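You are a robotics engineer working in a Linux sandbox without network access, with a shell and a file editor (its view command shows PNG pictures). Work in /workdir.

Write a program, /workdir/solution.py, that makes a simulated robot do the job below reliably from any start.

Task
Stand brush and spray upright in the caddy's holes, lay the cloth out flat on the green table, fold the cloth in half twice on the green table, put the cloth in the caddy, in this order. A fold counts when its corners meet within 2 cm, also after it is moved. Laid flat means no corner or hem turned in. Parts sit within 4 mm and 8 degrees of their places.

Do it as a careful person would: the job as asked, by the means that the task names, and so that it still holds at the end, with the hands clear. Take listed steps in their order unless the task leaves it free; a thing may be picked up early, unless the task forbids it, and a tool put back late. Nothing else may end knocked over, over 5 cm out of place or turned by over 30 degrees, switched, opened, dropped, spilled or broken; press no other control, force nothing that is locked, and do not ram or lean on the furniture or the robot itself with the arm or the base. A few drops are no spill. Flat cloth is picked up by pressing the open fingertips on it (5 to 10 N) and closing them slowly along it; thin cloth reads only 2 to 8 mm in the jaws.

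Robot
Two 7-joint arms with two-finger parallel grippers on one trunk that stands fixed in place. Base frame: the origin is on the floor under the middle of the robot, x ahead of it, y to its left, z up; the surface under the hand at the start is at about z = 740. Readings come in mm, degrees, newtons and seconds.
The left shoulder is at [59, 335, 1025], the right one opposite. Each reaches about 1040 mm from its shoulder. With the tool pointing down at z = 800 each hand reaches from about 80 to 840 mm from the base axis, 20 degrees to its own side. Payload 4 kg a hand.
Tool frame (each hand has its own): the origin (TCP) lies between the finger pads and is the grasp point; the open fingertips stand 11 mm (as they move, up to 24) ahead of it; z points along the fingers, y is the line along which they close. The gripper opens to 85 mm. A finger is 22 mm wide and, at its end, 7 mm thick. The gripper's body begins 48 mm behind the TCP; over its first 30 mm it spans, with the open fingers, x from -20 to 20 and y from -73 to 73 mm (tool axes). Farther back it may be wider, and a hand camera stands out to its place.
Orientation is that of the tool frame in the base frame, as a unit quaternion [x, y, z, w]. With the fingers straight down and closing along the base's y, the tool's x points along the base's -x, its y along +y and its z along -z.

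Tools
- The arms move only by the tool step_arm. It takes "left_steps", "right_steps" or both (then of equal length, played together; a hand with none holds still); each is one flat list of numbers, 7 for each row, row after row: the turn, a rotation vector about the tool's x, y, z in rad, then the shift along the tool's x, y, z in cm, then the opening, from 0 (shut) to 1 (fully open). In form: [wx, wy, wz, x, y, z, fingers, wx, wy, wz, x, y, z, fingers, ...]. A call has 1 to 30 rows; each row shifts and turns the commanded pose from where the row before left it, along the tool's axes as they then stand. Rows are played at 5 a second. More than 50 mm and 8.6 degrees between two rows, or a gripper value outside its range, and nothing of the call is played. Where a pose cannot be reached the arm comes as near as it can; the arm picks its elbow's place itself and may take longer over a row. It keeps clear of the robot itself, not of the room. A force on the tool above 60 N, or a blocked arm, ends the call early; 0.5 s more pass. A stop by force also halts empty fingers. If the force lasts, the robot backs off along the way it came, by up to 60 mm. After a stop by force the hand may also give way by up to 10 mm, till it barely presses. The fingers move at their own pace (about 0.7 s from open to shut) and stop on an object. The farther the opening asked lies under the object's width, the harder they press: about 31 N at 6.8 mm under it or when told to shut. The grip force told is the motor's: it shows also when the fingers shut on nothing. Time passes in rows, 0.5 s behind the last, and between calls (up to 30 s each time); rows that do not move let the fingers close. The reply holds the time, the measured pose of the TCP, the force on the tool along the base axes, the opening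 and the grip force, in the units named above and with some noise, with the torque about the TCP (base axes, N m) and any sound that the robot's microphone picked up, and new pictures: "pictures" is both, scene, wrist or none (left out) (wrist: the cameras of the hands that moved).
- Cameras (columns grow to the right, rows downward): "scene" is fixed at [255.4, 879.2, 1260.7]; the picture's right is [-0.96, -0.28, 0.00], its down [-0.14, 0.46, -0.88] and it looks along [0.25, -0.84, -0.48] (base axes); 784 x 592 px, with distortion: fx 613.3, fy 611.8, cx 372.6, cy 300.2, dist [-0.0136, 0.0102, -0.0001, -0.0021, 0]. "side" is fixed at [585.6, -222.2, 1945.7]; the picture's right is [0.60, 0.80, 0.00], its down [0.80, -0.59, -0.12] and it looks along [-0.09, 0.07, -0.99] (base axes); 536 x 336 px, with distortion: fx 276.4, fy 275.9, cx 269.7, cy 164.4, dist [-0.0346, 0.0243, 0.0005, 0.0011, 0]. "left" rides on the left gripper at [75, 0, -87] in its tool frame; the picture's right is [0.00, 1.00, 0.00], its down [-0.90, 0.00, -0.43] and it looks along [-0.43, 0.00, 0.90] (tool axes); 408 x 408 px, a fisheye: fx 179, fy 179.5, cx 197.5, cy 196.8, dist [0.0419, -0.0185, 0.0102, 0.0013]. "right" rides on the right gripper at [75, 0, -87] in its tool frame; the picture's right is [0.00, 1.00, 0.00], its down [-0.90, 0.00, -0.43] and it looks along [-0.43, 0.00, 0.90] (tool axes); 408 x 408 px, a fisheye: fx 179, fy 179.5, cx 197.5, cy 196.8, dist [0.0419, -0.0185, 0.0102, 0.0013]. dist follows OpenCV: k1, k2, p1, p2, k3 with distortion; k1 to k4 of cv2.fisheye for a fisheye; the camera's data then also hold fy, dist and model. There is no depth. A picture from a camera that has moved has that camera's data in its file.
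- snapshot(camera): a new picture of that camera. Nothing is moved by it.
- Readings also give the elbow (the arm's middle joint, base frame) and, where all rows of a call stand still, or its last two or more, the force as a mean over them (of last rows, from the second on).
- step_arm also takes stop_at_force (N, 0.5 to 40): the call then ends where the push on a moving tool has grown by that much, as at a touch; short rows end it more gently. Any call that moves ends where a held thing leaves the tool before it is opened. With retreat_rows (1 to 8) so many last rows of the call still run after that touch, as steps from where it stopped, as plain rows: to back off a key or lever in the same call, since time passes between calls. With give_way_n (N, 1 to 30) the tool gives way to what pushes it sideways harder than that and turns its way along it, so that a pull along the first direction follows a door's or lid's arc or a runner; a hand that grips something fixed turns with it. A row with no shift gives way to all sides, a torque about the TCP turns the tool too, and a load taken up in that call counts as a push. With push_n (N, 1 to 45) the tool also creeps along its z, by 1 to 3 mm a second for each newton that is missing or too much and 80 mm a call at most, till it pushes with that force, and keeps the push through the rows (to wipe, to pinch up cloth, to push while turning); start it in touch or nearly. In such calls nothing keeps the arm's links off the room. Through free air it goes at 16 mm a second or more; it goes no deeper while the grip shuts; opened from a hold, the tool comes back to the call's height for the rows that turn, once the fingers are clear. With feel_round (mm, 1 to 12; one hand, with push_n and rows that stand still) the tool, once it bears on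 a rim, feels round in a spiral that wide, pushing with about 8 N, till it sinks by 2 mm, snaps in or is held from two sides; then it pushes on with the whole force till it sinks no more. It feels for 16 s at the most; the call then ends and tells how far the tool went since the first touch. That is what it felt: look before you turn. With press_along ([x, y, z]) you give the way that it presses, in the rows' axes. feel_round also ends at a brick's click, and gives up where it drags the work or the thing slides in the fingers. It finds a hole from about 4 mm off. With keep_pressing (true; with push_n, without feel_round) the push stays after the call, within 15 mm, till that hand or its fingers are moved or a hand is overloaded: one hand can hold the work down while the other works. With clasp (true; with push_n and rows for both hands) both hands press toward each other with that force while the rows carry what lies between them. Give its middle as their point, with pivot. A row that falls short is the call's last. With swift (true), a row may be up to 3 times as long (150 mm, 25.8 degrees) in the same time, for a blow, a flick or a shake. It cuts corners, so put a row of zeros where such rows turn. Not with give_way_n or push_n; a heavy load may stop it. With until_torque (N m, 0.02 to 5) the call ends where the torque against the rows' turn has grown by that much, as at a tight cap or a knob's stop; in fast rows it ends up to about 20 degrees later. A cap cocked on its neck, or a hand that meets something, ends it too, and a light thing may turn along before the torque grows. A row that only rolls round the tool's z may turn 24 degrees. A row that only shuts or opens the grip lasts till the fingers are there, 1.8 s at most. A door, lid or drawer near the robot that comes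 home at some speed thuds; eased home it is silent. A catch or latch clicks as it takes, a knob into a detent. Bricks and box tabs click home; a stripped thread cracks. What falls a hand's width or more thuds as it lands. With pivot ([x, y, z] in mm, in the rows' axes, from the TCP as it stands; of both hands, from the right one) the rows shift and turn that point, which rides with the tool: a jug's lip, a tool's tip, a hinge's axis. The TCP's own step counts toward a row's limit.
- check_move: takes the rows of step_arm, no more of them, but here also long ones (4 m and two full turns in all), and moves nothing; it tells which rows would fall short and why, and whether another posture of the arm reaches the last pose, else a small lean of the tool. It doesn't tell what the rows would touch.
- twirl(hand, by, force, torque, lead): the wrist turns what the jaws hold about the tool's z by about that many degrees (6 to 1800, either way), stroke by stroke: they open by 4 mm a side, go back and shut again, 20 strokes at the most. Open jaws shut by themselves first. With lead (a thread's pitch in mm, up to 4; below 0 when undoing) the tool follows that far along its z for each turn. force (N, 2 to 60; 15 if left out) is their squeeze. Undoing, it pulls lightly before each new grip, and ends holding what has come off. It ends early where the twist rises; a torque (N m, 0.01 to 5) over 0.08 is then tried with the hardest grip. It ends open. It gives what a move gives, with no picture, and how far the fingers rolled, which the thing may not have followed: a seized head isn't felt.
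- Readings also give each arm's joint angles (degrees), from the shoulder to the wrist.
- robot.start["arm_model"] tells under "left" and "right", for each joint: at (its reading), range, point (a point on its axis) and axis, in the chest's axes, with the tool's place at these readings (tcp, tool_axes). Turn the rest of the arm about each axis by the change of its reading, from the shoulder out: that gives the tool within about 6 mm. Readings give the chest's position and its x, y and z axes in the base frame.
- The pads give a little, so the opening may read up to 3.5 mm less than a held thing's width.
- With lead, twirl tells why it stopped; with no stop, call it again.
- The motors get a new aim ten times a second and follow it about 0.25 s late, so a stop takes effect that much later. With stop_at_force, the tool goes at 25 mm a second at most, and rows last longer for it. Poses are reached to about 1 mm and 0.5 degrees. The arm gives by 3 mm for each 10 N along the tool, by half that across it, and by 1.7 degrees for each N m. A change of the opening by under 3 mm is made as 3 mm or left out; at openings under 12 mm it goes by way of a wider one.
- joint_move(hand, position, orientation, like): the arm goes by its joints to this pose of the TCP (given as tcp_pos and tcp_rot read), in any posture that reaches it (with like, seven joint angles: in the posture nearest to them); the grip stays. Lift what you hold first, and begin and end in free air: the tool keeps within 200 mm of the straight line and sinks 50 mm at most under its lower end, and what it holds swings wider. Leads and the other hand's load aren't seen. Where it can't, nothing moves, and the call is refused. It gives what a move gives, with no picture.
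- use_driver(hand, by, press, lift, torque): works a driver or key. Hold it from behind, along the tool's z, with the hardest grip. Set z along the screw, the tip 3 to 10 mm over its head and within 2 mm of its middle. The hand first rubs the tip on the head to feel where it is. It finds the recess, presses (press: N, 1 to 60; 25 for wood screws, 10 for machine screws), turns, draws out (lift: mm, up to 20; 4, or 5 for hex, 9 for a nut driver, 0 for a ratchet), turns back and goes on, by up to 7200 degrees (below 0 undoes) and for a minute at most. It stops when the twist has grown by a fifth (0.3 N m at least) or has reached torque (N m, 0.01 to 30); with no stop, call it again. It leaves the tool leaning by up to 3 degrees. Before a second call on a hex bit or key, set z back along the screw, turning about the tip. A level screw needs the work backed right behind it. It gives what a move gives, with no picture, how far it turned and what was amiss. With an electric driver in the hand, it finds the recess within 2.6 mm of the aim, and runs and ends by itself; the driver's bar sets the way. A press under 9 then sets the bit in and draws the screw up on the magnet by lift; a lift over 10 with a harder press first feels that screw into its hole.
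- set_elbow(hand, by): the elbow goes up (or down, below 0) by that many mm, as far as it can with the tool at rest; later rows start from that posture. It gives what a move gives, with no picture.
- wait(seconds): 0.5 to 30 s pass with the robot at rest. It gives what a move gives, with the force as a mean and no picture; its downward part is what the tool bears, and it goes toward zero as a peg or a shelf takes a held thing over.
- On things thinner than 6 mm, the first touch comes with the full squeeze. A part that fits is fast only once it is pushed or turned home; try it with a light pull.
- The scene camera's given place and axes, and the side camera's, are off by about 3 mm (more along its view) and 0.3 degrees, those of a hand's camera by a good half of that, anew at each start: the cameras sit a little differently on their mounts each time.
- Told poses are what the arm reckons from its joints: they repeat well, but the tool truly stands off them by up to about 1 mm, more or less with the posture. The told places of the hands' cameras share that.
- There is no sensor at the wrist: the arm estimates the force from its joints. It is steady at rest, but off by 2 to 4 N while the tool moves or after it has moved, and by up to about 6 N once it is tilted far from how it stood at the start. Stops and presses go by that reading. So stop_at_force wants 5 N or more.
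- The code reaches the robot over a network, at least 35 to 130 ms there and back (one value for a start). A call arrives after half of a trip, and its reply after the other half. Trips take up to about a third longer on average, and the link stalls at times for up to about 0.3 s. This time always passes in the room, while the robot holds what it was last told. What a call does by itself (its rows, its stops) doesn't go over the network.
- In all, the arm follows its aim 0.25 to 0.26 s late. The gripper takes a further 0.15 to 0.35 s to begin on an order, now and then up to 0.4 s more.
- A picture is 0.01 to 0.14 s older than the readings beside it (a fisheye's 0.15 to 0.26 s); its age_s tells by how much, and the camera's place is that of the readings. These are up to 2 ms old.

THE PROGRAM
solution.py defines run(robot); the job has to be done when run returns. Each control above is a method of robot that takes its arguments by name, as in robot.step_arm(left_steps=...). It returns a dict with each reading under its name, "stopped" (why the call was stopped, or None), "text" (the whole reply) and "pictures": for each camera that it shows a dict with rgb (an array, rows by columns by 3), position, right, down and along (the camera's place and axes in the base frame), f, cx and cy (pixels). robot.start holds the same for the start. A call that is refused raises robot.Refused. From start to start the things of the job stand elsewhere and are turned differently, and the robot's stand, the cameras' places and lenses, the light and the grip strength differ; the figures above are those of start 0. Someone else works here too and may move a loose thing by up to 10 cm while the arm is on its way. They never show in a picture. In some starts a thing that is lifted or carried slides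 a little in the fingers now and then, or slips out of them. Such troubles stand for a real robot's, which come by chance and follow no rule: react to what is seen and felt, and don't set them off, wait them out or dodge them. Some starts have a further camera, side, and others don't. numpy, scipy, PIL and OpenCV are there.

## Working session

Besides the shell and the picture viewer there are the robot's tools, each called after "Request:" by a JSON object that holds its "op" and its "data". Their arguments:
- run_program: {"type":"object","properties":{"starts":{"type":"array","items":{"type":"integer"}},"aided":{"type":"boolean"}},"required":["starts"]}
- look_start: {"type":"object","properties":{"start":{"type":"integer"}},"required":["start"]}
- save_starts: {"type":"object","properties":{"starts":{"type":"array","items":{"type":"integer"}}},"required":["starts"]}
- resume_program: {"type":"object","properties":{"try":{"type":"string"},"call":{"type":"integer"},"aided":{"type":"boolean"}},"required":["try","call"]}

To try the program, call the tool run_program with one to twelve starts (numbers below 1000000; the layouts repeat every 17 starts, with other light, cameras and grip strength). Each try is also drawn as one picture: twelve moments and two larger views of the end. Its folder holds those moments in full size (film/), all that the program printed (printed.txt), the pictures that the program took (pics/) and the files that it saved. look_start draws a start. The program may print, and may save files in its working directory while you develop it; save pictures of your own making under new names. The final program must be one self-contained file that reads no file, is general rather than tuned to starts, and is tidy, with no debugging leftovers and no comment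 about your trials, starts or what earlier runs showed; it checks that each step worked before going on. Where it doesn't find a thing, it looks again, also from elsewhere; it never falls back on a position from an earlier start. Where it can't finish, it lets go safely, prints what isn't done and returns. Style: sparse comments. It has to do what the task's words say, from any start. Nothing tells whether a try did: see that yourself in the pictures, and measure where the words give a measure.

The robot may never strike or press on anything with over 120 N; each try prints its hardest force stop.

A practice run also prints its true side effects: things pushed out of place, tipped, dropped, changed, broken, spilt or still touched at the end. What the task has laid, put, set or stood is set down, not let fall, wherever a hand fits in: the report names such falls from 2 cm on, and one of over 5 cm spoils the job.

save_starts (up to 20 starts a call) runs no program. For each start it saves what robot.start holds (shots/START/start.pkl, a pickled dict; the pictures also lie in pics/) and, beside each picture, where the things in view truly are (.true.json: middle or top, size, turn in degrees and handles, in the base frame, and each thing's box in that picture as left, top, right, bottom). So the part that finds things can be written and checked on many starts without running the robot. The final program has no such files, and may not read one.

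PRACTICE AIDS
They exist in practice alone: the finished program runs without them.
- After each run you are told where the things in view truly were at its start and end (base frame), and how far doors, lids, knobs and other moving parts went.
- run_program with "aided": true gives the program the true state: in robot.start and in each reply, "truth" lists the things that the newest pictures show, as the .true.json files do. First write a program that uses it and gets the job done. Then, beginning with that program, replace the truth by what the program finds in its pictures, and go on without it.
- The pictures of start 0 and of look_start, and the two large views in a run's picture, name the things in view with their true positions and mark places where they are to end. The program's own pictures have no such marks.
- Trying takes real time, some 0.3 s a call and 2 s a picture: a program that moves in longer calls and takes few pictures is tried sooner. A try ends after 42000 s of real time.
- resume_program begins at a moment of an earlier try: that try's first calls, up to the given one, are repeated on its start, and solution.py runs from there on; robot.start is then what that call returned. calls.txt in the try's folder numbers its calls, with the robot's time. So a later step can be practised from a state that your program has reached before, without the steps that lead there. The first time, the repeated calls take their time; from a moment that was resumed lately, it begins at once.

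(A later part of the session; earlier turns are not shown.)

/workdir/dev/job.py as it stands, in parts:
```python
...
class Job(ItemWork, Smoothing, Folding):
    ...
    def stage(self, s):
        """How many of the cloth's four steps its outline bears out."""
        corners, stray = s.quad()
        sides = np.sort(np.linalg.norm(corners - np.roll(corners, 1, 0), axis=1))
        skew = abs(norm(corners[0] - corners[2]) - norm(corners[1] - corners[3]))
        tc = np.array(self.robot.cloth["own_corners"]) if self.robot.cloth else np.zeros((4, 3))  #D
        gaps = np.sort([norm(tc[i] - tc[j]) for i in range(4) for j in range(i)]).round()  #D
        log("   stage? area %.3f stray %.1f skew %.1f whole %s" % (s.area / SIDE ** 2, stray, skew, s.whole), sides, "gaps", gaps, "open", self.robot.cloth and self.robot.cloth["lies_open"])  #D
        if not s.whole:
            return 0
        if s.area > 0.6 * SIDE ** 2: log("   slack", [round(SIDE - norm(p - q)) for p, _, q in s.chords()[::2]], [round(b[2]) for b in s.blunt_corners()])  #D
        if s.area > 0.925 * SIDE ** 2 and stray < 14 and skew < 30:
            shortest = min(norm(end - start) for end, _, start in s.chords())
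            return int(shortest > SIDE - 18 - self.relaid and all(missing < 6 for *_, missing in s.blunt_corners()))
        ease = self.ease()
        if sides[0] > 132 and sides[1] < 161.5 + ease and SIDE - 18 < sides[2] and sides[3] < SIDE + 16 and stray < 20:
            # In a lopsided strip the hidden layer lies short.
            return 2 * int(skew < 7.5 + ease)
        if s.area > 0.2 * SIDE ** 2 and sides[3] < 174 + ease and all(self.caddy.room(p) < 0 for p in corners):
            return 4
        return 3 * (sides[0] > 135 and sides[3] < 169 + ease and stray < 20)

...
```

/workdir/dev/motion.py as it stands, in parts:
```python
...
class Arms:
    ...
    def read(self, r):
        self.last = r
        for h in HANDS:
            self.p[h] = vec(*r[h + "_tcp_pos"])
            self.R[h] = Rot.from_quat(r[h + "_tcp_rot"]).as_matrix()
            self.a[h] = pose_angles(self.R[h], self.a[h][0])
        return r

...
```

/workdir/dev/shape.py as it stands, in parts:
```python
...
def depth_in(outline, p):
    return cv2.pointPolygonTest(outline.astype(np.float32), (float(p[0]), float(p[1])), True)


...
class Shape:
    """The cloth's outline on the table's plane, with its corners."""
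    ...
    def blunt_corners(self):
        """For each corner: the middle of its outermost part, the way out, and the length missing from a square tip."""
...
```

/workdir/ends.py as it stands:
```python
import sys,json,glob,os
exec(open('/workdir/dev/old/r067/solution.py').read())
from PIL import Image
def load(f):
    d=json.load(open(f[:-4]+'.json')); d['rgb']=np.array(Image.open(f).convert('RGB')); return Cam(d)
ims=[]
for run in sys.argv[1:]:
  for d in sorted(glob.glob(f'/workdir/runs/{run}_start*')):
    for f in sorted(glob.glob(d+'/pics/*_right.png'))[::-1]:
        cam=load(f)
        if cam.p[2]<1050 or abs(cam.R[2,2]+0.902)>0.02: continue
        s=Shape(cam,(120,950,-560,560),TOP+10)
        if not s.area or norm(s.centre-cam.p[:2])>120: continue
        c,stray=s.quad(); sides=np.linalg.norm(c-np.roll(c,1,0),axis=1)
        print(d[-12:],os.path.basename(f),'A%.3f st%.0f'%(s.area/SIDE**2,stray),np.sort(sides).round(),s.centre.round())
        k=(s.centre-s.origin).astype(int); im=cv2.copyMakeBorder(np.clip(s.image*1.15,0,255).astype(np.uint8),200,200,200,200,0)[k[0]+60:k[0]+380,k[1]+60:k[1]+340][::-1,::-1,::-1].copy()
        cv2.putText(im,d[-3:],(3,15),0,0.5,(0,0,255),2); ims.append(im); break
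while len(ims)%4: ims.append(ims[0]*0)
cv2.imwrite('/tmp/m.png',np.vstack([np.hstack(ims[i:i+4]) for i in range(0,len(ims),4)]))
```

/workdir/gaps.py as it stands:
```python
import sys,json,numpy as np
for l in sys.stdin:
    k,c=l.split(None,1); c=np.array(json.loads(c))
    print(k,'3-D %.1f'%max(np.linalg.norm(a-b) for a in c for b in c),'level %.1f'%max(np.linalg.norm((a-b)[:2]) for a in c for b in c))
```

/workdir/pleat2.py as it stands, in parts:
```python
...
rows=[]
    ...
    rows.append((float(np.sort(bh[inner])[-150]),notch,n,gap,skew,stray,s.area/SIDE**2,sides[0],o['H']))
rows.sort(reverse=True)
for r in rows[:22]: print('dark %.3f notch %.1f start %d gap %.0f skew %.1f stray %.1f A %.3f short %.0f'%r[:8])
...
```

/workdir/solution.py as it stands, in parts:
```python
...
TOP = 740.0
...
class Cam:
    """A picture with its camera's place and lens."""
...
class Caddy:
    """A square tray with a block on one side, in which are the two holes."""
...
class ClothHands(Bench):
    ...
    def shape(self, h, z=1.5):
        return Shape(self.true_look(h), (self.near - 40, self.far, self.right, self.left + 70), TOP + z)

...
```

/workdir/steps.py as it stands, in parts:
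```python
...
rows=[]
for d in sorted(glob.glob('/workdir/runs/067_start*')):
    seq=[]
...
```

View /tmp/m.png

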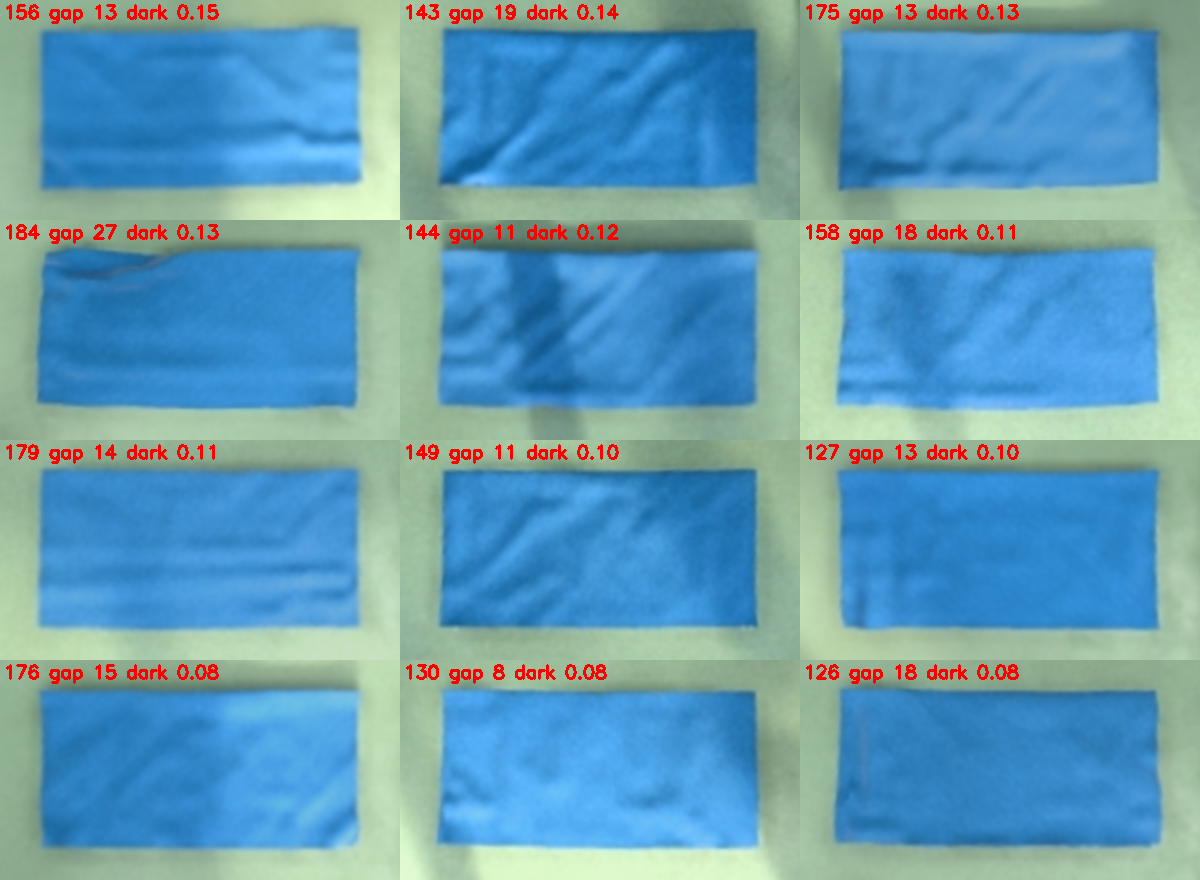

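```bash
cd /workdir; python3 - <<'EOF'
s=open('pleat2.py').read()
s=s[:s.index('rows.sort(reverse=True)')]+'''rows.sort(key=lambda r:-r[1])
for r in rows[:12]: print('dark %.3f notch %.1f start %d gap %.0f skew %.1f stray %.1f A %.3f short %.0f'%r[:8])
print(len(rows),np.median([r[1] for r in rows]))
'''
exec(s)
EOF
sed -n 135,186p dev/shape.py
```

```text
dark 0.072 notch 12.1 start 152 gap 26 skew 10.5 stray 8.7 A 0.477 short 145
dark 0.049 notch 9.7 start 118 gap 15 skew 0.8 stray 14.3 A 0.490 short 155
dark 0.133 notch 8.7 start 184 gap 27 skew 6.1 stray 5.8 A 0.493 short 150
dark 0.038 notch 6.2 start 155 gap 13 skew 5.2 stray 7.9 A 0.482 short 150
dark 0.107 notch 5.4 start 158 gap 18 skew 3.0 stray 6.4 A 0.488 short 152
dark 0.032 notch 5.1 start 169 gap 11 skew 1.7 stray 5.9 A 0.495 short 154
dark 0.031 notch 5.0 start 165 gap 10 skew 1.8 stray 5.1 A 0.494 short 154
dark 0.033 notch 4.6 start 108 gap 12 skew 3.3 stray 4.3 A 0.496 short 155
dark 0.039 notch 4.6 start 141 gap 24 skew 10.1 stray 4.3 A 0.484 short 153
dark 0.070 notch 4.5 start 161 gap 14 skew 1.1 stray 5.7 A 0.484 short 153
dark 0.051 notch 4.4 start 185 gap 61 skew 3.8 stray 5.1 A 0.498 short 155
dark 0.059 notch 4.4 start 110 gap 13 skew 0.6 stray 6.6 A 0.501 short 153
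80 3.1319892174905712
        """The corners of the smallest box round it, counterclockwise."""
        box = cv2.boxPoints(cv2.minAreaRect(self.c.astype(np.float32))).astype(float)
        return box[np.argsort([heading(p - box.mean(0)) for p in box])]

    def side(self, facing):
        """The two corners, counterclockwise, of the box's side that faces a way."""
        box = self.box()
        k = np.argmax([perp(unit(box[k - 1] - box[k])) @ toward(facing) for k in range(4)])
        return box[k - 1], box[k]

    def middle_lines(self):
        corners = self.quad()[0]
        middles = (corners + np.roll(corners, 1, 0)) / 2
        return [(middles[k], middles[k - 2]) for k in range(4)]

    def diagonals(self):
        """The ways out to the box's corners."""
        box = self.box()
        return [unit(unit(box[k] - box[k - 1]) + unit(box[k] - box[k - 3])) for k in range(4)]

    def quad(self):
        """The four outermost corners, counterclockwise, and how far the outline strays from their sides."""
        pts = []
        for out in self.diagonals():
            p = self.c[np.argmax(self.c @ out)]
            near = self.c[np.linalg.norm(self.c - p, axis=1) < 22]
            boxed = sum(d * (near @ d).max() for d in (unit(out + perp(out)), unit(out - perp(out))))
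            pts.append(next((q.tip for q in self.corners if norm(q.tip - p) < 8 and q.angle < 108 and q.blunt < 7), boxed))
        pts = np.array(pts)
        return pts, max(abs(depth_in(pts, p)) for p in self.c[::3])

    def blunt_corners(self):
        """For each corner: the middle of its outermost part, the way out, and the length missing from a square tip."""
        found = []
        for out in self.diagonals():
            depth = self.c @ out
            across = self.c[depth > depth.max() - 12] @ perp(out)
            found.append((out * depth.max() + perp(out) * (across.max() + across.min()) / 2, out, np.ptp(across) / 2 - 14))
        return found

    def chords(self):
        """From rim to rim along the hems and through the middle: the end, the way out, the start. Each comes both ways."""
        corners, found = self.quad()[0], []
        for k in (0, 1):
            a, b, c, d = np.roll(corners, k, 0)
            for t in (0.06, 0.5, 0.94):
                p, q = a + (d - a) * t, b + (c - b) * t
                line = p + np.arange(-40, norm(q - p) + 40)[:, None] * unit(q - p)
                line = line[self.covers(line) > 0]
                if len(line) > 1:
                    found += [(line[-1], unit(q - p), line[0]), (line[0], unit(p - q), line[-1])]
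        return found
```

```bash
cd /workdir; python3 - <<'EOF'
p='dev/shape.py'; s=open(p).read()
a='    def blunt_corners(self):\n'
assert s.count(a)==1
s=s.replace(a,'''    def deepest_dent(self):
        hull = cv2.convexHull(self.c.astype(np.float32))[:, 0]
        return max(depth_in(hull, p) for p in self.c[::2])

'''+a); open(p,'w').write(s)
p='dev/job.py'; s=open(p).read()
a='''            # In a lopsided strip the hidden layer lies short.
            return 2 * int(skew < 7.5 + ease)
'''
assert s.count(a)==1
s=s.replace(a,'''            # In a lopsided or pleated strip the hidden layer lies short.
            return 2 * int(skew < 7.5 + ease and s.deepest_dent() < 7 + ease)
'''); open(p,'w').write(s)
EOF
python3 final.py; diff solution.py dev/old/r073/solution.py; mkdir -p dev/old/r074; cp solution.py dev/{base,motion,geom,shape,see,hang,dbg,hands,items,cloth,job}.py dev/old/r074/
python3 - <<'EOF'
import json,pickle
exec(open('/workdir/solution.py').read())
from PIL import Image
def load(f):
    d=json.load(open(f[:-4]+'.json')); d['rgb']=np.array(Image.open(f).convert('RGB')); return Cam(d)
res=pickle.load(open('/tmp/hq.pkl','rb')); job=Job.__new__(Job); job.last={'time':300}; job.caddy=Caddy(345,-380,0)
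print({d[-3:]:job.stage(Shape(load(o['H']),(120,950,-560,560),TOP+3)) for d,o in res.items() if '/073_' in d})
EOF
```

```text
undefined set()
unused defs set() | unused attrs set() | unused imports set()
self attrs never set set()
robot attrs {'step_arm', 'joint_move', 'start', 'Refused', 'set_elbow', 'snapshot'}
unused constants set() | lines 1656 | longest 134
450,453d449
<     def deepest_dent(self):
<         hull = cv2.convexHull(self.c.astype(np.float32))[:, 0]
<         return max(depth_in(hull, p) for p in self.c[::2])
< 
1598,1599c1594,1595
<             # In a lopsided or pleated strip the hidden layer lies short.
<             return 2 * int(skew < 7.5 + ease and s.deepest_dent() < 7 + ease)
---
>             # In a lopsided strip the hidden layer lies short.
>             return 2 * int(skew < 7.5 + ease)
{'177': 2, '178': 2, '179': 2, '180': 2, '181': 2, '182': 2, '183': 2, '184': 0, '185': 2, '186': 2, '187': 2, '188': 2}
```

Request:
{"op": "run_program", "data": {"starts": [189,190,191,192,193,194,195,196,197,198,199,200]}}

```text
start 189: the program ran to its end; ended at 453 s after 211 calls; force stops 0; side effects: none; picture: runs/074_start189/film.png
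truly, at the start (base frame, mm): dusting brush middle [691.0, -323.0, 797.0], turned 106.0 degrees; screen spray middle [584.0, -273.0, 796.0], turned -128.0 degrees; cloth middle [497.0, 200.0, 756.0], its own corners [[593.0, 172.0, 742.0], [503.0, 159.0, 741.0], [396.0, 245.0, 741.0], [568.0, 209.0, 741.0]], 18% lying open; green table top [535.0, -40.0, 740.0], turned -90.0 degrees; caddy top [345.0, -330.0, 744.0], turned -90.0 degrees; spam tile middle [500.0, -798.0, 811.0], turned -90.0 degrees; fake review tile middle [425.0, -829.0, 789.0], turned -90.0 degrees; complaint tile middle [500.0, -860.0, 811.0], turned -90.0 degrees; spam tile middle [425.0, -891.0, 789.0], turned -90.0 degrees; fake review tile middle [500.0, -922.0, 811.0], turned -90.0 degrees; complaint tile middle [425.0, -953.0, 789.0], turned -90.0 degrees; spam tile middle [500.0, -984.0, 811.0], turned -90.0 degrees; caddy middle [370.0, -330.0, 757.0], turned -90.0 degrees; leaflet middle [714.0, -885.0, 873.0], turned -90.0 degrees
truly, at the end (base frame, mm): dusting brush middle [478.0, -289.0, 801.0], turned 116.0 degrees; screen spray middle [478.0, -370.0, 800.0], turned -82.0 degrees; cloth middle [346.0, -326.0, 748.0], its own corners [[275.0, -248.0, 745.0], [280.0, -245.0, 752.0], [275.0, -244.0, 749.0], [276.0, -247.0, 747.0]], 26% lying open; green table top [535.0, -40.0, 740.0], turned -90.0 degrees; caddy top [345.0, -330.0, 744.0], turned -90.0 degrees; caddy middle [370.0, -330.0, 757.0], turned -90.0 degrees

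start 190: the program ran to its end; ended at 347 s after 164 calls; force stops 0; side effects: none; picture: runs/074_start190/film.png
truly, at the start (base frame, mm): dusting brush middle [554.0, -159.0, 797.0], turned 125.0 degrees; screen spray middle [685.0, -392.0, 796.0], turned 85.0 degrees; cloth middle [442.0, 191.0, 757.0], its own corners [[510.0, 79.0, 742.0], [457.0, 149.0, 741.0], [359.0, 208.0, 741.0], [352.0, 239.0, 741.0]], 23% lying open; green table top [585.0, -40.0, 740.0], turned -90.0 degrees; caddy top [395.0, -330.0, 744.0], turned -90.0 degrees; spam tile middle [550.0, -798.0, 811.0], turned -90.0 degrees; fake review tile middle [475.0, -829.0, 789.0], turned -90.0 degrees; complaint tile middle [550.0, -860.0, 811.0], turned -90.0 degrees; spam tile middle [475.0, -891.0, 789.0], turned -90.0 degrees; fake review tile middle [550.0, -922.0, 811.0], turned -90.0 degrees; complaint tile middle [475.0, -953.0, 789.0], turned -90.0 degrees; spam tile middle [550.0, -984.0, 811.0], turned -90.0 degrees; caddy middle [420.0, -330.0, 757.0], turned -90.0 degrees
truly, at the end (base frame, mm): dusting brush middle [528.0, -289.0, 801.0], turned 126.0 degrees; screen spray middle [528.0, -369.0, 800.0], turned 84.0 degrees; cloth middle [393.0, -327.0, 748.0], its own corners [[320.0, -249.0, 745.0], [324.0, -252.0, 751.0], [321.0, -246.0, 748.0], [325.0, -250.0, 747.0]], 26% lying open; green table top [585.0, -40.0, 740.0], turned -90.0 degrees; caddy top [395.0, -330.0, 744.0], turned -90.0 degrees; caddy middle [420.0, -330.0, 757.0], turned -90.0 degrees

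start 191: the program ran to its end; ended at 370 s after 180 calls; force stops 0; side effects: none; picture: runs/074_start191/film.png
truly, at the start (base frame, mm): dusting brush middle [684.0, -301.0, 797.0], turned -130.0 degrees; screen spray middle [658.0, -238.0, 796.0], turned 8.0 degrees; cloth middle [482.0, 249.0, 760.0], its own corners [[551.0, 153.0, 741.0], [495.0, 221.0, 741.0], [380.0, 277.0, 741.0], [525.0, 204.0, 772.0]], 19% lying open; green table top [585.0, -40.0, 740.0], turned -90.0 degrees; caddy top [395.0, -330.0, 744.0], turned -90.0 degrees; spam tile middle [550.0, -798.0, 811.0], turned -90.0 degrees; fake review tile middle [475.0, -829.0, 789.0], turned -90.0 degrees; complaint tile middle [550.0, -860.0, 811.0], turned -90.0 degrees; spam tile middle [475.0, -891.0, 789.0], turned -90.0 degrees; fake review tile middle [550.0, -922.0, 811.0], turned -90.0 degrees; complaint tile middle [475.0, -953.0, 789.0], turned -90.0 degrees; spam tile middle [550.0, -984.0, 811.0], turned -90.0 degrees; caddy middle [420.0, -330.0, 757.0], turned -90.0 degrees
truly, at the end (base frame, mm): dusting brush middle [528.0, -290.0, 801.0], turned -141.0 degrees; screen spray middle [527.0, -370.0, 800.0], turned 9.0 degrees; cloth middle [389.0, -327.0, 749.0], its own corners [[320.0, -245.0, 749.0], [321.0, -251.0, 748.0], [317.0, -248.0, 745.0], [325.0, -248.0, 752.0]], 26% lying open; green table top [585.0, -40.0, 740.0], turned -90.0 degrees; caddy top [395.0, -330.0, 744.0], turned -90.0 degrees; caddy middle [420.0, -330.0, 757.0], turned -90.0 degrees

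start 192: the program ran to its end; ended at 463 s after 220 calls; force stops 0; side effects: none; picture: runs/074_start192/film.png
truly, at the start (base frame, mm): dusting brush middle [592.0, -371.0, 797.0], turned -52.0 degrees; screen spray middle [670.0, -396.0, 796.0], turned -154.0 degrees; cloth middle [345.0, 129.0, 759.0], its own corners [[454.0, 98.0, 741.0], [362.0, 95.0, 741.0], [263.0, 104.0, 741.0], [406.0, 128.0, 770.0]], 21% lying open; green table top [535.0, -140.0, 740.0], turned -90.0 degrees; caddy top [345.0, -430.0, 744.0], turned -90.0 degrees; caddy middle [370.0, -430.0, 757.0], turned -90.0 degrees
truly, at the end (base frame, mm): dusting brush middle [478.0, -392.0, 801.0], turned -92.0 degrees; screen spray middle [478.0, -470.0, 800.0], turned -154.0 degrees; cloth middle [341.0, -425.0, 749.0], its own corners [[273.0, -340.0, 752.0], [278.0, -346.0, 747.0], [270.0, -345.0, 745.0], [281.0, -343.0, 755.0]], 26% lying open; green table top [535.0, -140.0, 740.0], turned -90.0 degrees; caddy top [345.0, -430.0, 744.0], turned -90.0 degrees; caddy middle [370.0, -431.0, 757.0], turned -90.0 degrees
truly, parts that move: door lever turns from 0 (shut) to 40 (open) degrees: -0 at the start, -0 to -0 on the way, -0 at the end

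start 193: the program ran to its end; ended at 409 s after 197 calls; force stops 0; side effects: none; picture: runs/074_start193/film.png
truly, at the start (base frame, mm): dusting brush middle [609.0, -377.0, 797.0], turned 64.0 degrees; screen spray middle [476.0, -473.0, 796.0], turned -97.0 degrees; cloth middle [410.0, 244.0, 764.0], its own corners [[509.0, 207.0, 741.0], [426.0, 222.0, 741.0], [315.0, 273.0, 744.0], [485.0, 215.0, 763.0]], 16% lying open; green table top [535.0, -40.0, 740.0], turned -90.0 degrees; caddy top [345.0, -330.0, 744.0], turned -90.0 degrees; caddy middle [370.0, -330.0, 757.0], turned -90.0 degrees
truly, at the end (base frame, mm): dusting brush middle [478.0, -290.0, 801.0], turned 64.0 degrees; screen spray middle [477.0, -370.0, 800.0], turned -97.0 degrees; cloth middle [340.0, -327.0, 748.0], its own corners [[275.0, -244.0, 749.0], [277.0, -245.0, 746.0], [275.0, -244.0, 754.0], [273.0, -242.0, 752.0]], 26% lying open; green table top [535.0, -40.0, 740.0], turned -90.0 degrees; caddy top [345.0, -330.0, 744.0], turned -90.0 degrees; caddy middle [370.0, -330.0, 757.0], turned -90.0 degrees

start 194: the program ran to its end; ended at 387 s after 188 calls; force stops 0; side effects: none; picture: runs/074_start194/film.png
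truly, at the start (base frame, mm): dusting brush middle [720.0, -318.0, 797.0], turned 94.0 degrees; screen spray middle [683.0, -422.0, 796.0], turned 70.0 degrees; cloth middle [488.0, 274.0, 758.0], its own corners [[577.0, 211.0, 741.0], [493.0, 225.0, 741.0], [390.0, 318.0, 741.0], [562.0, 260.0, 741.0]], 18% lying open; green table top [585.0, -40.0, 740.0], turned -90.0 degrees; caddy top [395.0, -330.0, 744.0], turned -90.0 degrees; fake review tile middle [475.0, -829.0, 789.0], turned -90.0 degrees; spam tile middle [550.0, -798.0, 811.0], turned -90.0 degrees; complaint tile middle [550.0, -860.0, 811.0], turned -90.0 degrees; spam tile middle [475.0, -891.0, 789.0], turned -90.0 degrees; fake review tile middle [550.0, -922.0, 811.0], turned -90.0 degrees; complaint tile middle [475.0, -953.0, 789.0], turned -90.0 degrees; spam tile middle [550.0, -984.0, 811.0], turned -90.0 degrees; caddy middle [420.0, -330.0, 757.0], turned -90.0 degrees
truly, at the end (base frame, mm): dusting brush middle [528.0, -291.0, 801.0], turned 93.0 degrees; screen spray middle [527.0, -371.0, 800.0], turned 70.0 degrees; cloth middle [392.0, -327.0, 748.0], its own corners [[322.0, -246.0, 746.0], [325.0, -246.0, 750.0], [318.0, -246.0, 751.0], [330.0, -247.0, 756.0]], 26% lying open; green table top [585.0, -40.0, 740.0], turned -90.0 degrees; caddy top [395.0, -330.0, 744.0], turned -90.0 degrees; caddy middle [420.0, -330.0, 757.0], turned -90.0 degrees

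start 195: the program ran to its end; ended at 311 s after 150 calls; force stops 0; side effects: none; picture: runs/074_start195/film.png
truly, at the start (base frame, mm): dusting brush middle [641.0, -310.0, 797.0], turned 104.0 degrees; screen spray middle [573.0, -242.0, 796.0], turned 64.0 degrees; cloth middle [437.0, 295.0, 757.0], its own corners [[518.0, 209.0, 742.0], [454.0, 243.0, 741.0], [328.0, 385.0, 741.0], [485.0, 253.0, 759.0]], 22% lying open; green table top [535.0, -40.0, 740.0], turned -90.0 degrees; caddy top [345.0, -330.0, 744.0], turned -90.0 degrees; caddy middle [370.0, -330.0, 757.0], turned -90.0 degrees
truly, at the end (base frame, mm): dusting brush middle [477.0, -290.0, 801.0], turned 103.0 degrees; screen spray middle [478.0, -370.0, 800.0], turned 83.0 degrees; cloth middle [347.0, -324.0, 748.0], its own corners [[276.0, -239.0, 748.0], [286.0, -244.0, 751.0], [272.0, -244.0, 745.0], [278.0, -246.0, 747.0]], 26% lying open; green table top [535.0, -40.0, 740.0], turned -90.0 degrees; caddy top [345.0, -330.0, 744.0], turned -90.0 degrees; caddy middle [370.0, -330.0, 757.0], turned -90.0 degrees

start 196: the program ran to its end; ended at 407 s after 192 calls; force stops 0; side effects: none; picture: runs/074_start196/film.png
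truly, at the start (base frame, mm): dusting brush middle [640.0, -180.0, 797.0], turned 11.0 degrees; screen spray middle [553.0, -385.0, 796.0], turned 91.0 degrees; cloth middle [441.0, 186.0, 758.0], its own corners [[492.0, 68.0, 743.0], [455.0, 154.0, 741.0], [356.0, 226.0, 745.0], [345.0, 202.0, 741.0]], 22% lying open; green table top [535.0, -40.0, 740.0], turned -90.0 degrees; caddy top [345.0, -330.0, 744.0], turned -90.0 degrees; spam tile middle [500.0, -798.0, 811.0], turned -90.0 degrees; fake review tile middle [425.0, -829.0, 789.0], turned -90.0 degrees; complaint tile middle [500.0, -860.0, 811.0], turned -90.0 degrees; spam tile middle [425.0, -891.0, 789.0], turned -90.0 degrees; fake review tile middle [500.0, -922.0, 811.0], turned -90.0 degrees; complaint tile middle [425.0, -953.0, 789.0], turned -90.0 degrees; spam tile middle [500.0, -984.0, 811.0], turned -90.0 degrees; caddy middle [370.0, -330.0, 757.0], turned -90.0 degrees; leaflet middle [714.0, -885.0, 873.0], turned -90.0 degrees
truly, at the end (base frame, mm): dusting brush middle [477.0, -290.0, 801.0], turned 11.0 degrees; screen spray middle [478.0, -369.0, 800.0], turned 89.0 degrees; cloth middle [342.0, -319.0, 748.0], its own corners [[269.0, -243.0, 753.0], [270.0, -239.0, 747.0], [269.0, -239.0, 745.0], [273.0, -245.0, 757.0]], 26% lying open; green table top [535.0, -40.0, 740.0], turned -90.0 degrees; caddy top [345.0, -330.0, 744.0], turned -90.0 degrees; caddy middle [370.0, -330.0, 757.0], turned -90.0 degrees

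start 197: the program ran to its end; ended at 399 s after 186 calls; force stops 0; side effects: none; picture: runs/074_start197/film.png
truly, at the start (base frame, mm): dusting brush middle [632.0, -329.0, 797.0], turned -90.0 degrees; screen spray middle [585.0, -254.0, 796.0], turned 87.0 degrees; cloth middle [387.0, 200.0, 759.0], its own corners [[480.0, 146.0, 742.0], [399.0, 171.0, 741.0], [281.0, 215.0, 741.0], [454.0, 185.0, 768.0]], 19% lying open; green table top [535.0, -40.0, 740.0], turned -90.0 degrees; caddy top [345.0, -330.0, 744.0], turned -90.0 degrees; spam tile middle [500.0, -798.0, 811.0], turned -90.0 degrees; fake review tile middle [425.0, -829.0, 789.0], turned -90.0 degrees; complaint tile middle [500.0, -860.0, 811.0], turned -90.0 degrees; spam tile middle [425.0, -891.0, 789.0], turned -90.0 degrees; fake review tile middle [500.0, -922.0, 811.0], turned -90.0 degrees; complaint tile middle [425.0, -953.0, 789.0], turned -90.0 degrees; spam tile middle [500.0, -984.0, 811.0], turned -90.0 degrees; caddy middle [370.0, -330.0, 757.0], turned -90.0 degrees; leaflet middle [714.0, -885.0, 873.0], turned -90.0 degrees
truly, at the end (base frame, mm): dusting brush middle [478.0, -290.0, 801.0], turned -90.0 degrees; screen spray middle [477.0, -370.0, 800.0], turned 78.0 degrees; cloth middle [345.0, -328.0, 749.0], its own corners [[273.0, -249.0, 754.0], [274.0, -248.0, 756.0], [273.0, -251.0, 757.0], [278.0, -249.0, 745.0]], 26% lying open; green table top [535.0, -40.0, 740.0], turned -90.0 degrees; caddy top [345.0, -330.0, 744.0], turned -90.0 degrees; caddy middle [370.0, -330.0, 757.0], turned -90.0 degrees

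start 198: the program ran to its end; ended at 311 s after 150 calls; force stops 0; side effects: none; picture: runs/074_start198/film.png
truly, at the start (base frame, mm): dusting brush middle [723.0, -473.0, 797.0], turned -79.0 degrees; screen spray middle [576.0, -160.0, 796.0], turned 149.0 degrees; cloth middle [518.0, 238.0, 762.0], its own corners [[616.0, 194.0, 743.0], [528.0, 211.0, 741.0], [440.0, 223.0, 745.0], [588.0, 198.0, 758.0]], 19% lying open; green table top [635.0, -90.0, 740.0], turned -90.0 degrees; caddy top [445.0, -380.0, 744.0], turned -90.0 degrees; caddy middle [470.0, -380.0, 757.0], turned -90.0 degrees
truly, at the end (base frame, mm): dusting brush middle [578.0, -340.0, 801.0], turned -79.0 degrees; screen spray middle [578.0, -419.0, 800.0], turned 146.0 degrees; cloth middle [447.0, -372.0, 748.0], its own corners [[377.0, -292.0, 752.0], [386.0, -291.0, 745.0], [375.0, -291.0, 745.0], [381.0, -288.0, 747.0]], 26% lying open; green table top [635.0, -90.0, 740.0], turned -90.0 degrees; caddy top [445.0, -380.0, 744.0], turned -90.0 degrees; caddy middle [470.0, -380.0, 757.0], turned -90.0 degrees

start 199: the program ran to its end; ended at 869 s after 382 calls; force stops 0; side effects: none; picture: runs/074_start199/film.png
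truly, at the start (base frame, mm): dusting brush middle [755.0, -209.0, 797.0], turned 45.0 degrees; screen spray middle [604.0, -255.0, 796.0], turned 133.0 degrees; cloth middle [339.0, 197.0, 759.0], its own corners [[433.0, 142.0, 741.0], [360.0, 154.0, 741.0], [239.0, 211.0, 745.0], [413.0, 182.0, 767.0]], 20% lying open; green table top [535.0, -40.0, 740.0], turned -90.0 degrees; caddy top [345.0, -330.0, 744.0], turned -90.0 degrees; spam tile middle [500.0, -798.0, 811.0], turned -90.0 degrees; fake review tile middle [425.0, -829.0, 789.0], turned -90.0 degrees; caddy middle [370.0, -330.0, 757.0], turned -90.0 degrees; complaint tile middle [500.0, -860.0, 811.0], turned -90.0 degrees; spam tile middle [425.0, -891.0, 789.0], turned -90.0 degrees
truly, at the end (base frame, mm): dusting brush middle [478.0, -291.0, 801.0], turned -6.0 degrees; screen spray middle [478.0, -370.0, 800.0], turned 133.0 degrees; cloth middle [345.0, -326.0, 749.0], its own corners [[280.0, -245.0, 758.0], [276.0, -250.0, 750.0], [282.0, -245.0, 747.0], [274.0, -247.0, 745.0]], 26% lying open; green table top [535.0, -40.0, 740.0], turned -90.0 degrees; caddy top [345.0, -330.0, 744.0], turned -90.0 degrees; caddy middle [370.0, -330.0, 757.0], turned -90.0 degrees

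start 200: the program ran to its end; ended at 471 s after 215 calls; force stops 0; side effects: none; picture: runs/074_start200/film.png
truly, at the start (base frame, mm): dusting brush middle [662.0, -247.0, 797.0], turned 139.0 degrees; screen spray middle [769.0, -431.0, 796.0], turned -50.0 degrees; cloth middle [489.0, 192.0, 760.0], its own corners [[577.0, 162.0, 741.0], [493.0, 193.0, 741.0], [431.0, 148.0, 741.0], [575.0, 160.0, 743.0]], 18% lying open; green table top [585.0, -90.0, 740.0], turned -90.0 degrees; caddy top [395.0, -380.0, 744.0], turned -90.0 degrees; fake review tile middle [475.0, -879.0, 789.0], turned -90.0 degrees; spam tile middle [550.0, -848.0, 811.0], turned -90.0 degrees; complaint tile middle [550.0, -910.0, 811.0], turned -90.0 degrees; spam tile middle [475.0, -941.0, 789.0], turned -90.0 degrees; fake review tile middle [550.0, -972.0, 811.0], turned -90.0 degrees; complaint tile middle [475.0, -1003.0, 789.0], turned -90.0 degrees; caddy middle [420.0, -380.0, 757.0], turned -90.0 degrees; spam tile middle [550.0, -1034.0, 811.0], turned -90.0 degrees
truly, at the end (base frame, mm): dusting brush middle [527.0, -340.0, 801.0], turned 139.0 degrees; screen spray middle [528.0, -419.0, 800.0], turned 10.0 degrees; cloth middle [392.0, -374.0, 750.0], its own corners [[323.0, -294.0, 745.0], [326.0, -292.0, 746.0], [326.0, -291.0, 750.0], [329.0, -296.0, 753.0]], 25% lying open; green table top [585.0, -90.0, 740.0], turned -90.0 degrees; caddy top [395.0, -380.0, 744.0], turned -90.0 degrees; caddy middle [420.0, -380.0, 757.0], turned -90.0 degrees
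```

```bash
cd /workdir; cmp solution.py runs/074_start189/solution.py && echo "solution.py = tested build"; python3 gaps.py <<'EOF'
189 [[275.0, -248.0, 745.0], [280.0, -245.0, 752.0], [275.0, -244.0, 749.0], [276.0, -247.0, 747.0]]
190 [[320.0, -249.0, 745.0], [324.0, -252.0, 751.0], [321.0, -246.0, 748.0], [325.0, -250.0, 747.0]]
191 [[320.0, -245.0, 749.0], [321.0, -251.0, 748.0], [317.0, -248.0, 745.0], [325.0, -248.0, 752.0]]
192 [[273.0, -340.0, 752.0], [278.0, -346.0, 747.0], [270.0, -345.0, 745.0], [281.0, -343.0, 755.0]]
193 [[275.0, -244.0, 749.0], [277.0, -245.0, 746.0], [275.0, -244.0, 754.0], [273.0, -242.0, 752.0]]
194 [[322.0, -246.0, 746.0], [325.0, -246.0, 750.0], [318.0, -246.0, 751.0], [330.0, -247.0, 756.0]]
195 [[276.0, -239.0, 748.0], [286.0, -244.0, 751.0], [272.0, -244.0, 745.0], [278.0, -246.0, 747.0]]
196 [[269.0, -243.0, 753.0], [270.0, -239.0, 747.0], [269.0, -239.0, 745.0], [273.0, -245.0, 757.0]]
197 [[273.0, -249.0, 754.0], [274.0, -248.0, 756.0], [273.0, -251.0, 757.0], [278.0, -249.0, 745.0]]
198 [[377.0, -292.0, 752.0], [386.0, -291.0, 745.0], [375.0, -291.0, 745.0], [381.0, -288.0, 747.0]]
199 [[280.0, -245.0, 758.0], [276.0, -250.0, 750.0], [282.0, -245.0, 747.0], [274.0, -247.0, 745.0]]
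200 [[323.0, -294.0, 745.0], [326.0, -292.0, 746.0], [326.0, -291.0, 750.0], [329.0, -296.0, 753.0]]
EOF
echo "printed: [$(cat runs/074_start*/printed.txt)]"; python3 ends.py 074; cp /tmp/m.png /tmp/ends.png
sed -i 's/067_start/074_start/' steps.py; python3 steps.py; cp /tmp/m.png /tmp/steps.png
python3 - <<'EOF'
import glob
for d in sorted(glob.glob('runs/074_start*')):
    c=[l.split() for l in open(d+'/calls.txt') if l[0].isdigit()]
    print(d[-3:], ''.join({'snapshot':'s','step_arm':'.','joint_move':'J','set_elbow':'e'}.get(x[3],'?') for x in c if float(x[1])<130))
EOF
grep -n "#D\|open(\|truth\|imwrite\|log(" solution.py; grep -n "#" solution.py | grep -v -- "-----" | head -20; grep -n "^import\|^from\|print(" solution.py
```

```text
solution.py = tested build
189 3-D 9.1 level 5.8
190 3-D 7.8 level 6.7
191 3-D 10.6 level 8.0
192 3-D 15.0 level 11.2
193 3-D 8.3 level 5.0
194 3-D 13.0 level 12.0
195 3-D 15.2 level 14.0
196 3-D 14.0 level 7.2
197 3-D 13.2 level 5.4
198 3-D 11.4 level 11.0
199 3-D 14.5 level 8.2
200 3-D 10.2 level 6.3
printed: []
074_start189 249_right.png A0.243 st2 [151. 154. 158. 161.] [ 347. -327.]
074_start190 195_right.png A0.254 st2 [155. 158. 161. 164.] [ 397. -329.]
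074_start191 212_right.png A0.243 st2 [150. 156. 159. 159.] [ 390. -330.]
074_start192 258_right.png A0.256 st2 [157. 158. 161. 162.] [ 345. -426.]
074_start193 233_right.png A0.250 st2 [155. 157. 159. 160.] [ 341. -329.]
074_start194 221_right.png A0.246 st2 [155. 156. 158. 159.] [ 392. -328.]
074_start195 181_right.png A0.249 st4 [155. 155. 160. 161.] [ 349. -321.]
074_start196 227_right.png A0.247 st4 [153. 157. 160. 160.] [ 343. -319.]
074_start197 220_right.png A0.251 st3 [157. 159. 159. 160.] [ 347. -326.]
074_start198 181_right.png A0.257 st3 [158. 160. 162. 163.] [ 450. -372.]
074_start199 432_right.png A0.242 st2 [150. 155. 155. 160.] [ 347. -327.]
074_start200 253_right.png A0.232 st4 [133. 155. 158. 164.] [ 392. -374.]
189 ......FFFFHQ | F 0.978 [311 311 311 312] | H 0.503 [157 159 316 319] | Q 0.255 [152 155 162 163] 
190 ....FFFFHQ | F 0.961 [304 307 309 317] | H 0.501 [155 157 314 319] | Q 0.255 [157 157 161 162] 
191 .....FFFFHQ | F 0.965 [304 304 308 313] | H 0.496 [154 156 315 315] | Q 0.253 [154 155 160 164] 
192 .......FFFFFFHQ | F 0.940 [304 305 309 309] | H 0.497 [154 157 314 323] | Q 0.253 [155 159 160 165] 
193 ....FF.FFFFHQ | F 0.949 [300 301 308 313] | H 0.492 [156 159 313 317] | Q 0.255 [156 157 160 160] 
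194 ...FFFFF.FFHQ | F 0.970 [302 311 312 314] | H 0.506 [157 159 318 323] | Q 0.258 [159 161 161 161] 
195 ..FFFFFHQ | F 0.947 [303 308 309 311] | H 0.491 [151 155 311 320] | Q 0.254 [154 155 158 163] 
196 .....FFFFFFHQ | F 0.958 [301 311 311 314] | H 0.491 [152 155 317 318] | Q 0.249 [155 159 159 160] 
197 .....FFFFHQ | F 0.965 [305 305 311 312] | H 0.500 [155 156 318 320] | Q 0.250 [157 158 161 164] 
198 ...FFFFFHQ | F 0.954 [302 310 311 311] | H 0.495 [154 156 315 320] | Q 0.253 [160 161 161 161] 
199 ...................FFFFF.FFHQ | F 0.951 [294 303 310 312] | H 0.482 [142 151 315 319] | Q 0.253 [151 152 160 163] 
200 ......FFFFHQ | F 0.954 [306 306 308 311] | H 0.492 [156 158 314 316] | Q 0.246 [153 158 160 160] 
189 e..sss.s..s.s.s...s.s..s.s..J.sss.s..s.s.s...s.ss.......s.s.s..
190 ee..sss.s..s.s.s...s.s..s.s.s...s.J.ss......s.s.s.s....s.s...
191 ee..sss.s..s.s.s...s.s..s.s.s...s.J.s.ss......s.s......s.....
192 ee..sss.s..s.s.s...s.s..s.s.s...s.s.ss.......s.s......s..s.s....
193 ee..sss.s..s.s.s...s.s..s.s.s...s.J.s.ss........s.s.s....s.s...
194 e..sss.s..s.s.s...s.s..s.s.s...s.J.s.ss......s.s.s....s.s......s
195 ee..sss.s..s.s.s...s.s..s.s.s...s.s.ss.......s.s......s........
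196 e..sss.s..s.s.s...s.s..s.s.s...s.J.ss......s.s.s....s.s......s..
197 ee..sss.s..s.s.s...s.s..s.s.s...s.J.ss.......s.s.s....s.s...
198 e..sss.s..s.s.s...s.s..s.s.s...s.J.s.ss.......s.s......s....
199 e..sss.s..s.s.s...s.s..s.s.s...s.J.s.ss......s.s.s.s....s.s......s
200 e..sss.s..s.s.s...s.s..s.s.s...s.J.ss......s.s.s....s.s.s......s
641:    light = cv2.GaussianBlur(np.log(plan_view(cam, box, TOP + Caddy.BLOCK, res).sum(-1) + 30), (0, 0), 1.0)
988:        # A level hand only gets down to the table with its wrist bent upward.
1165:        # The jaws squeeze from their first touch on, so a wad that gives way is held weakly.
1289:        # The hem hangs below the fingers: a step back lays it down pointing outward.
1313:                # Let go ahead of the level hand, or the cloth falls over it.
1399:            # A wipe from just inside the rim draws a pleat out; one from farther in turns back a hem that lies on top.
1598:            # In a lopsided or pleated strip the hidden layer lies short.
5:import math
7:import cv2
8:import numpy as np
9:from scipy import ndimage
10:from scipy.spatial.transform import Rotation as Rot
1652:        print(f"Stopped: {trouble}. Not done: {'; '.join(Job.STEPS[job.done:]) or 'the last check'}.")
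1656:        print(f"The hands are not clear: {refusal}")
```

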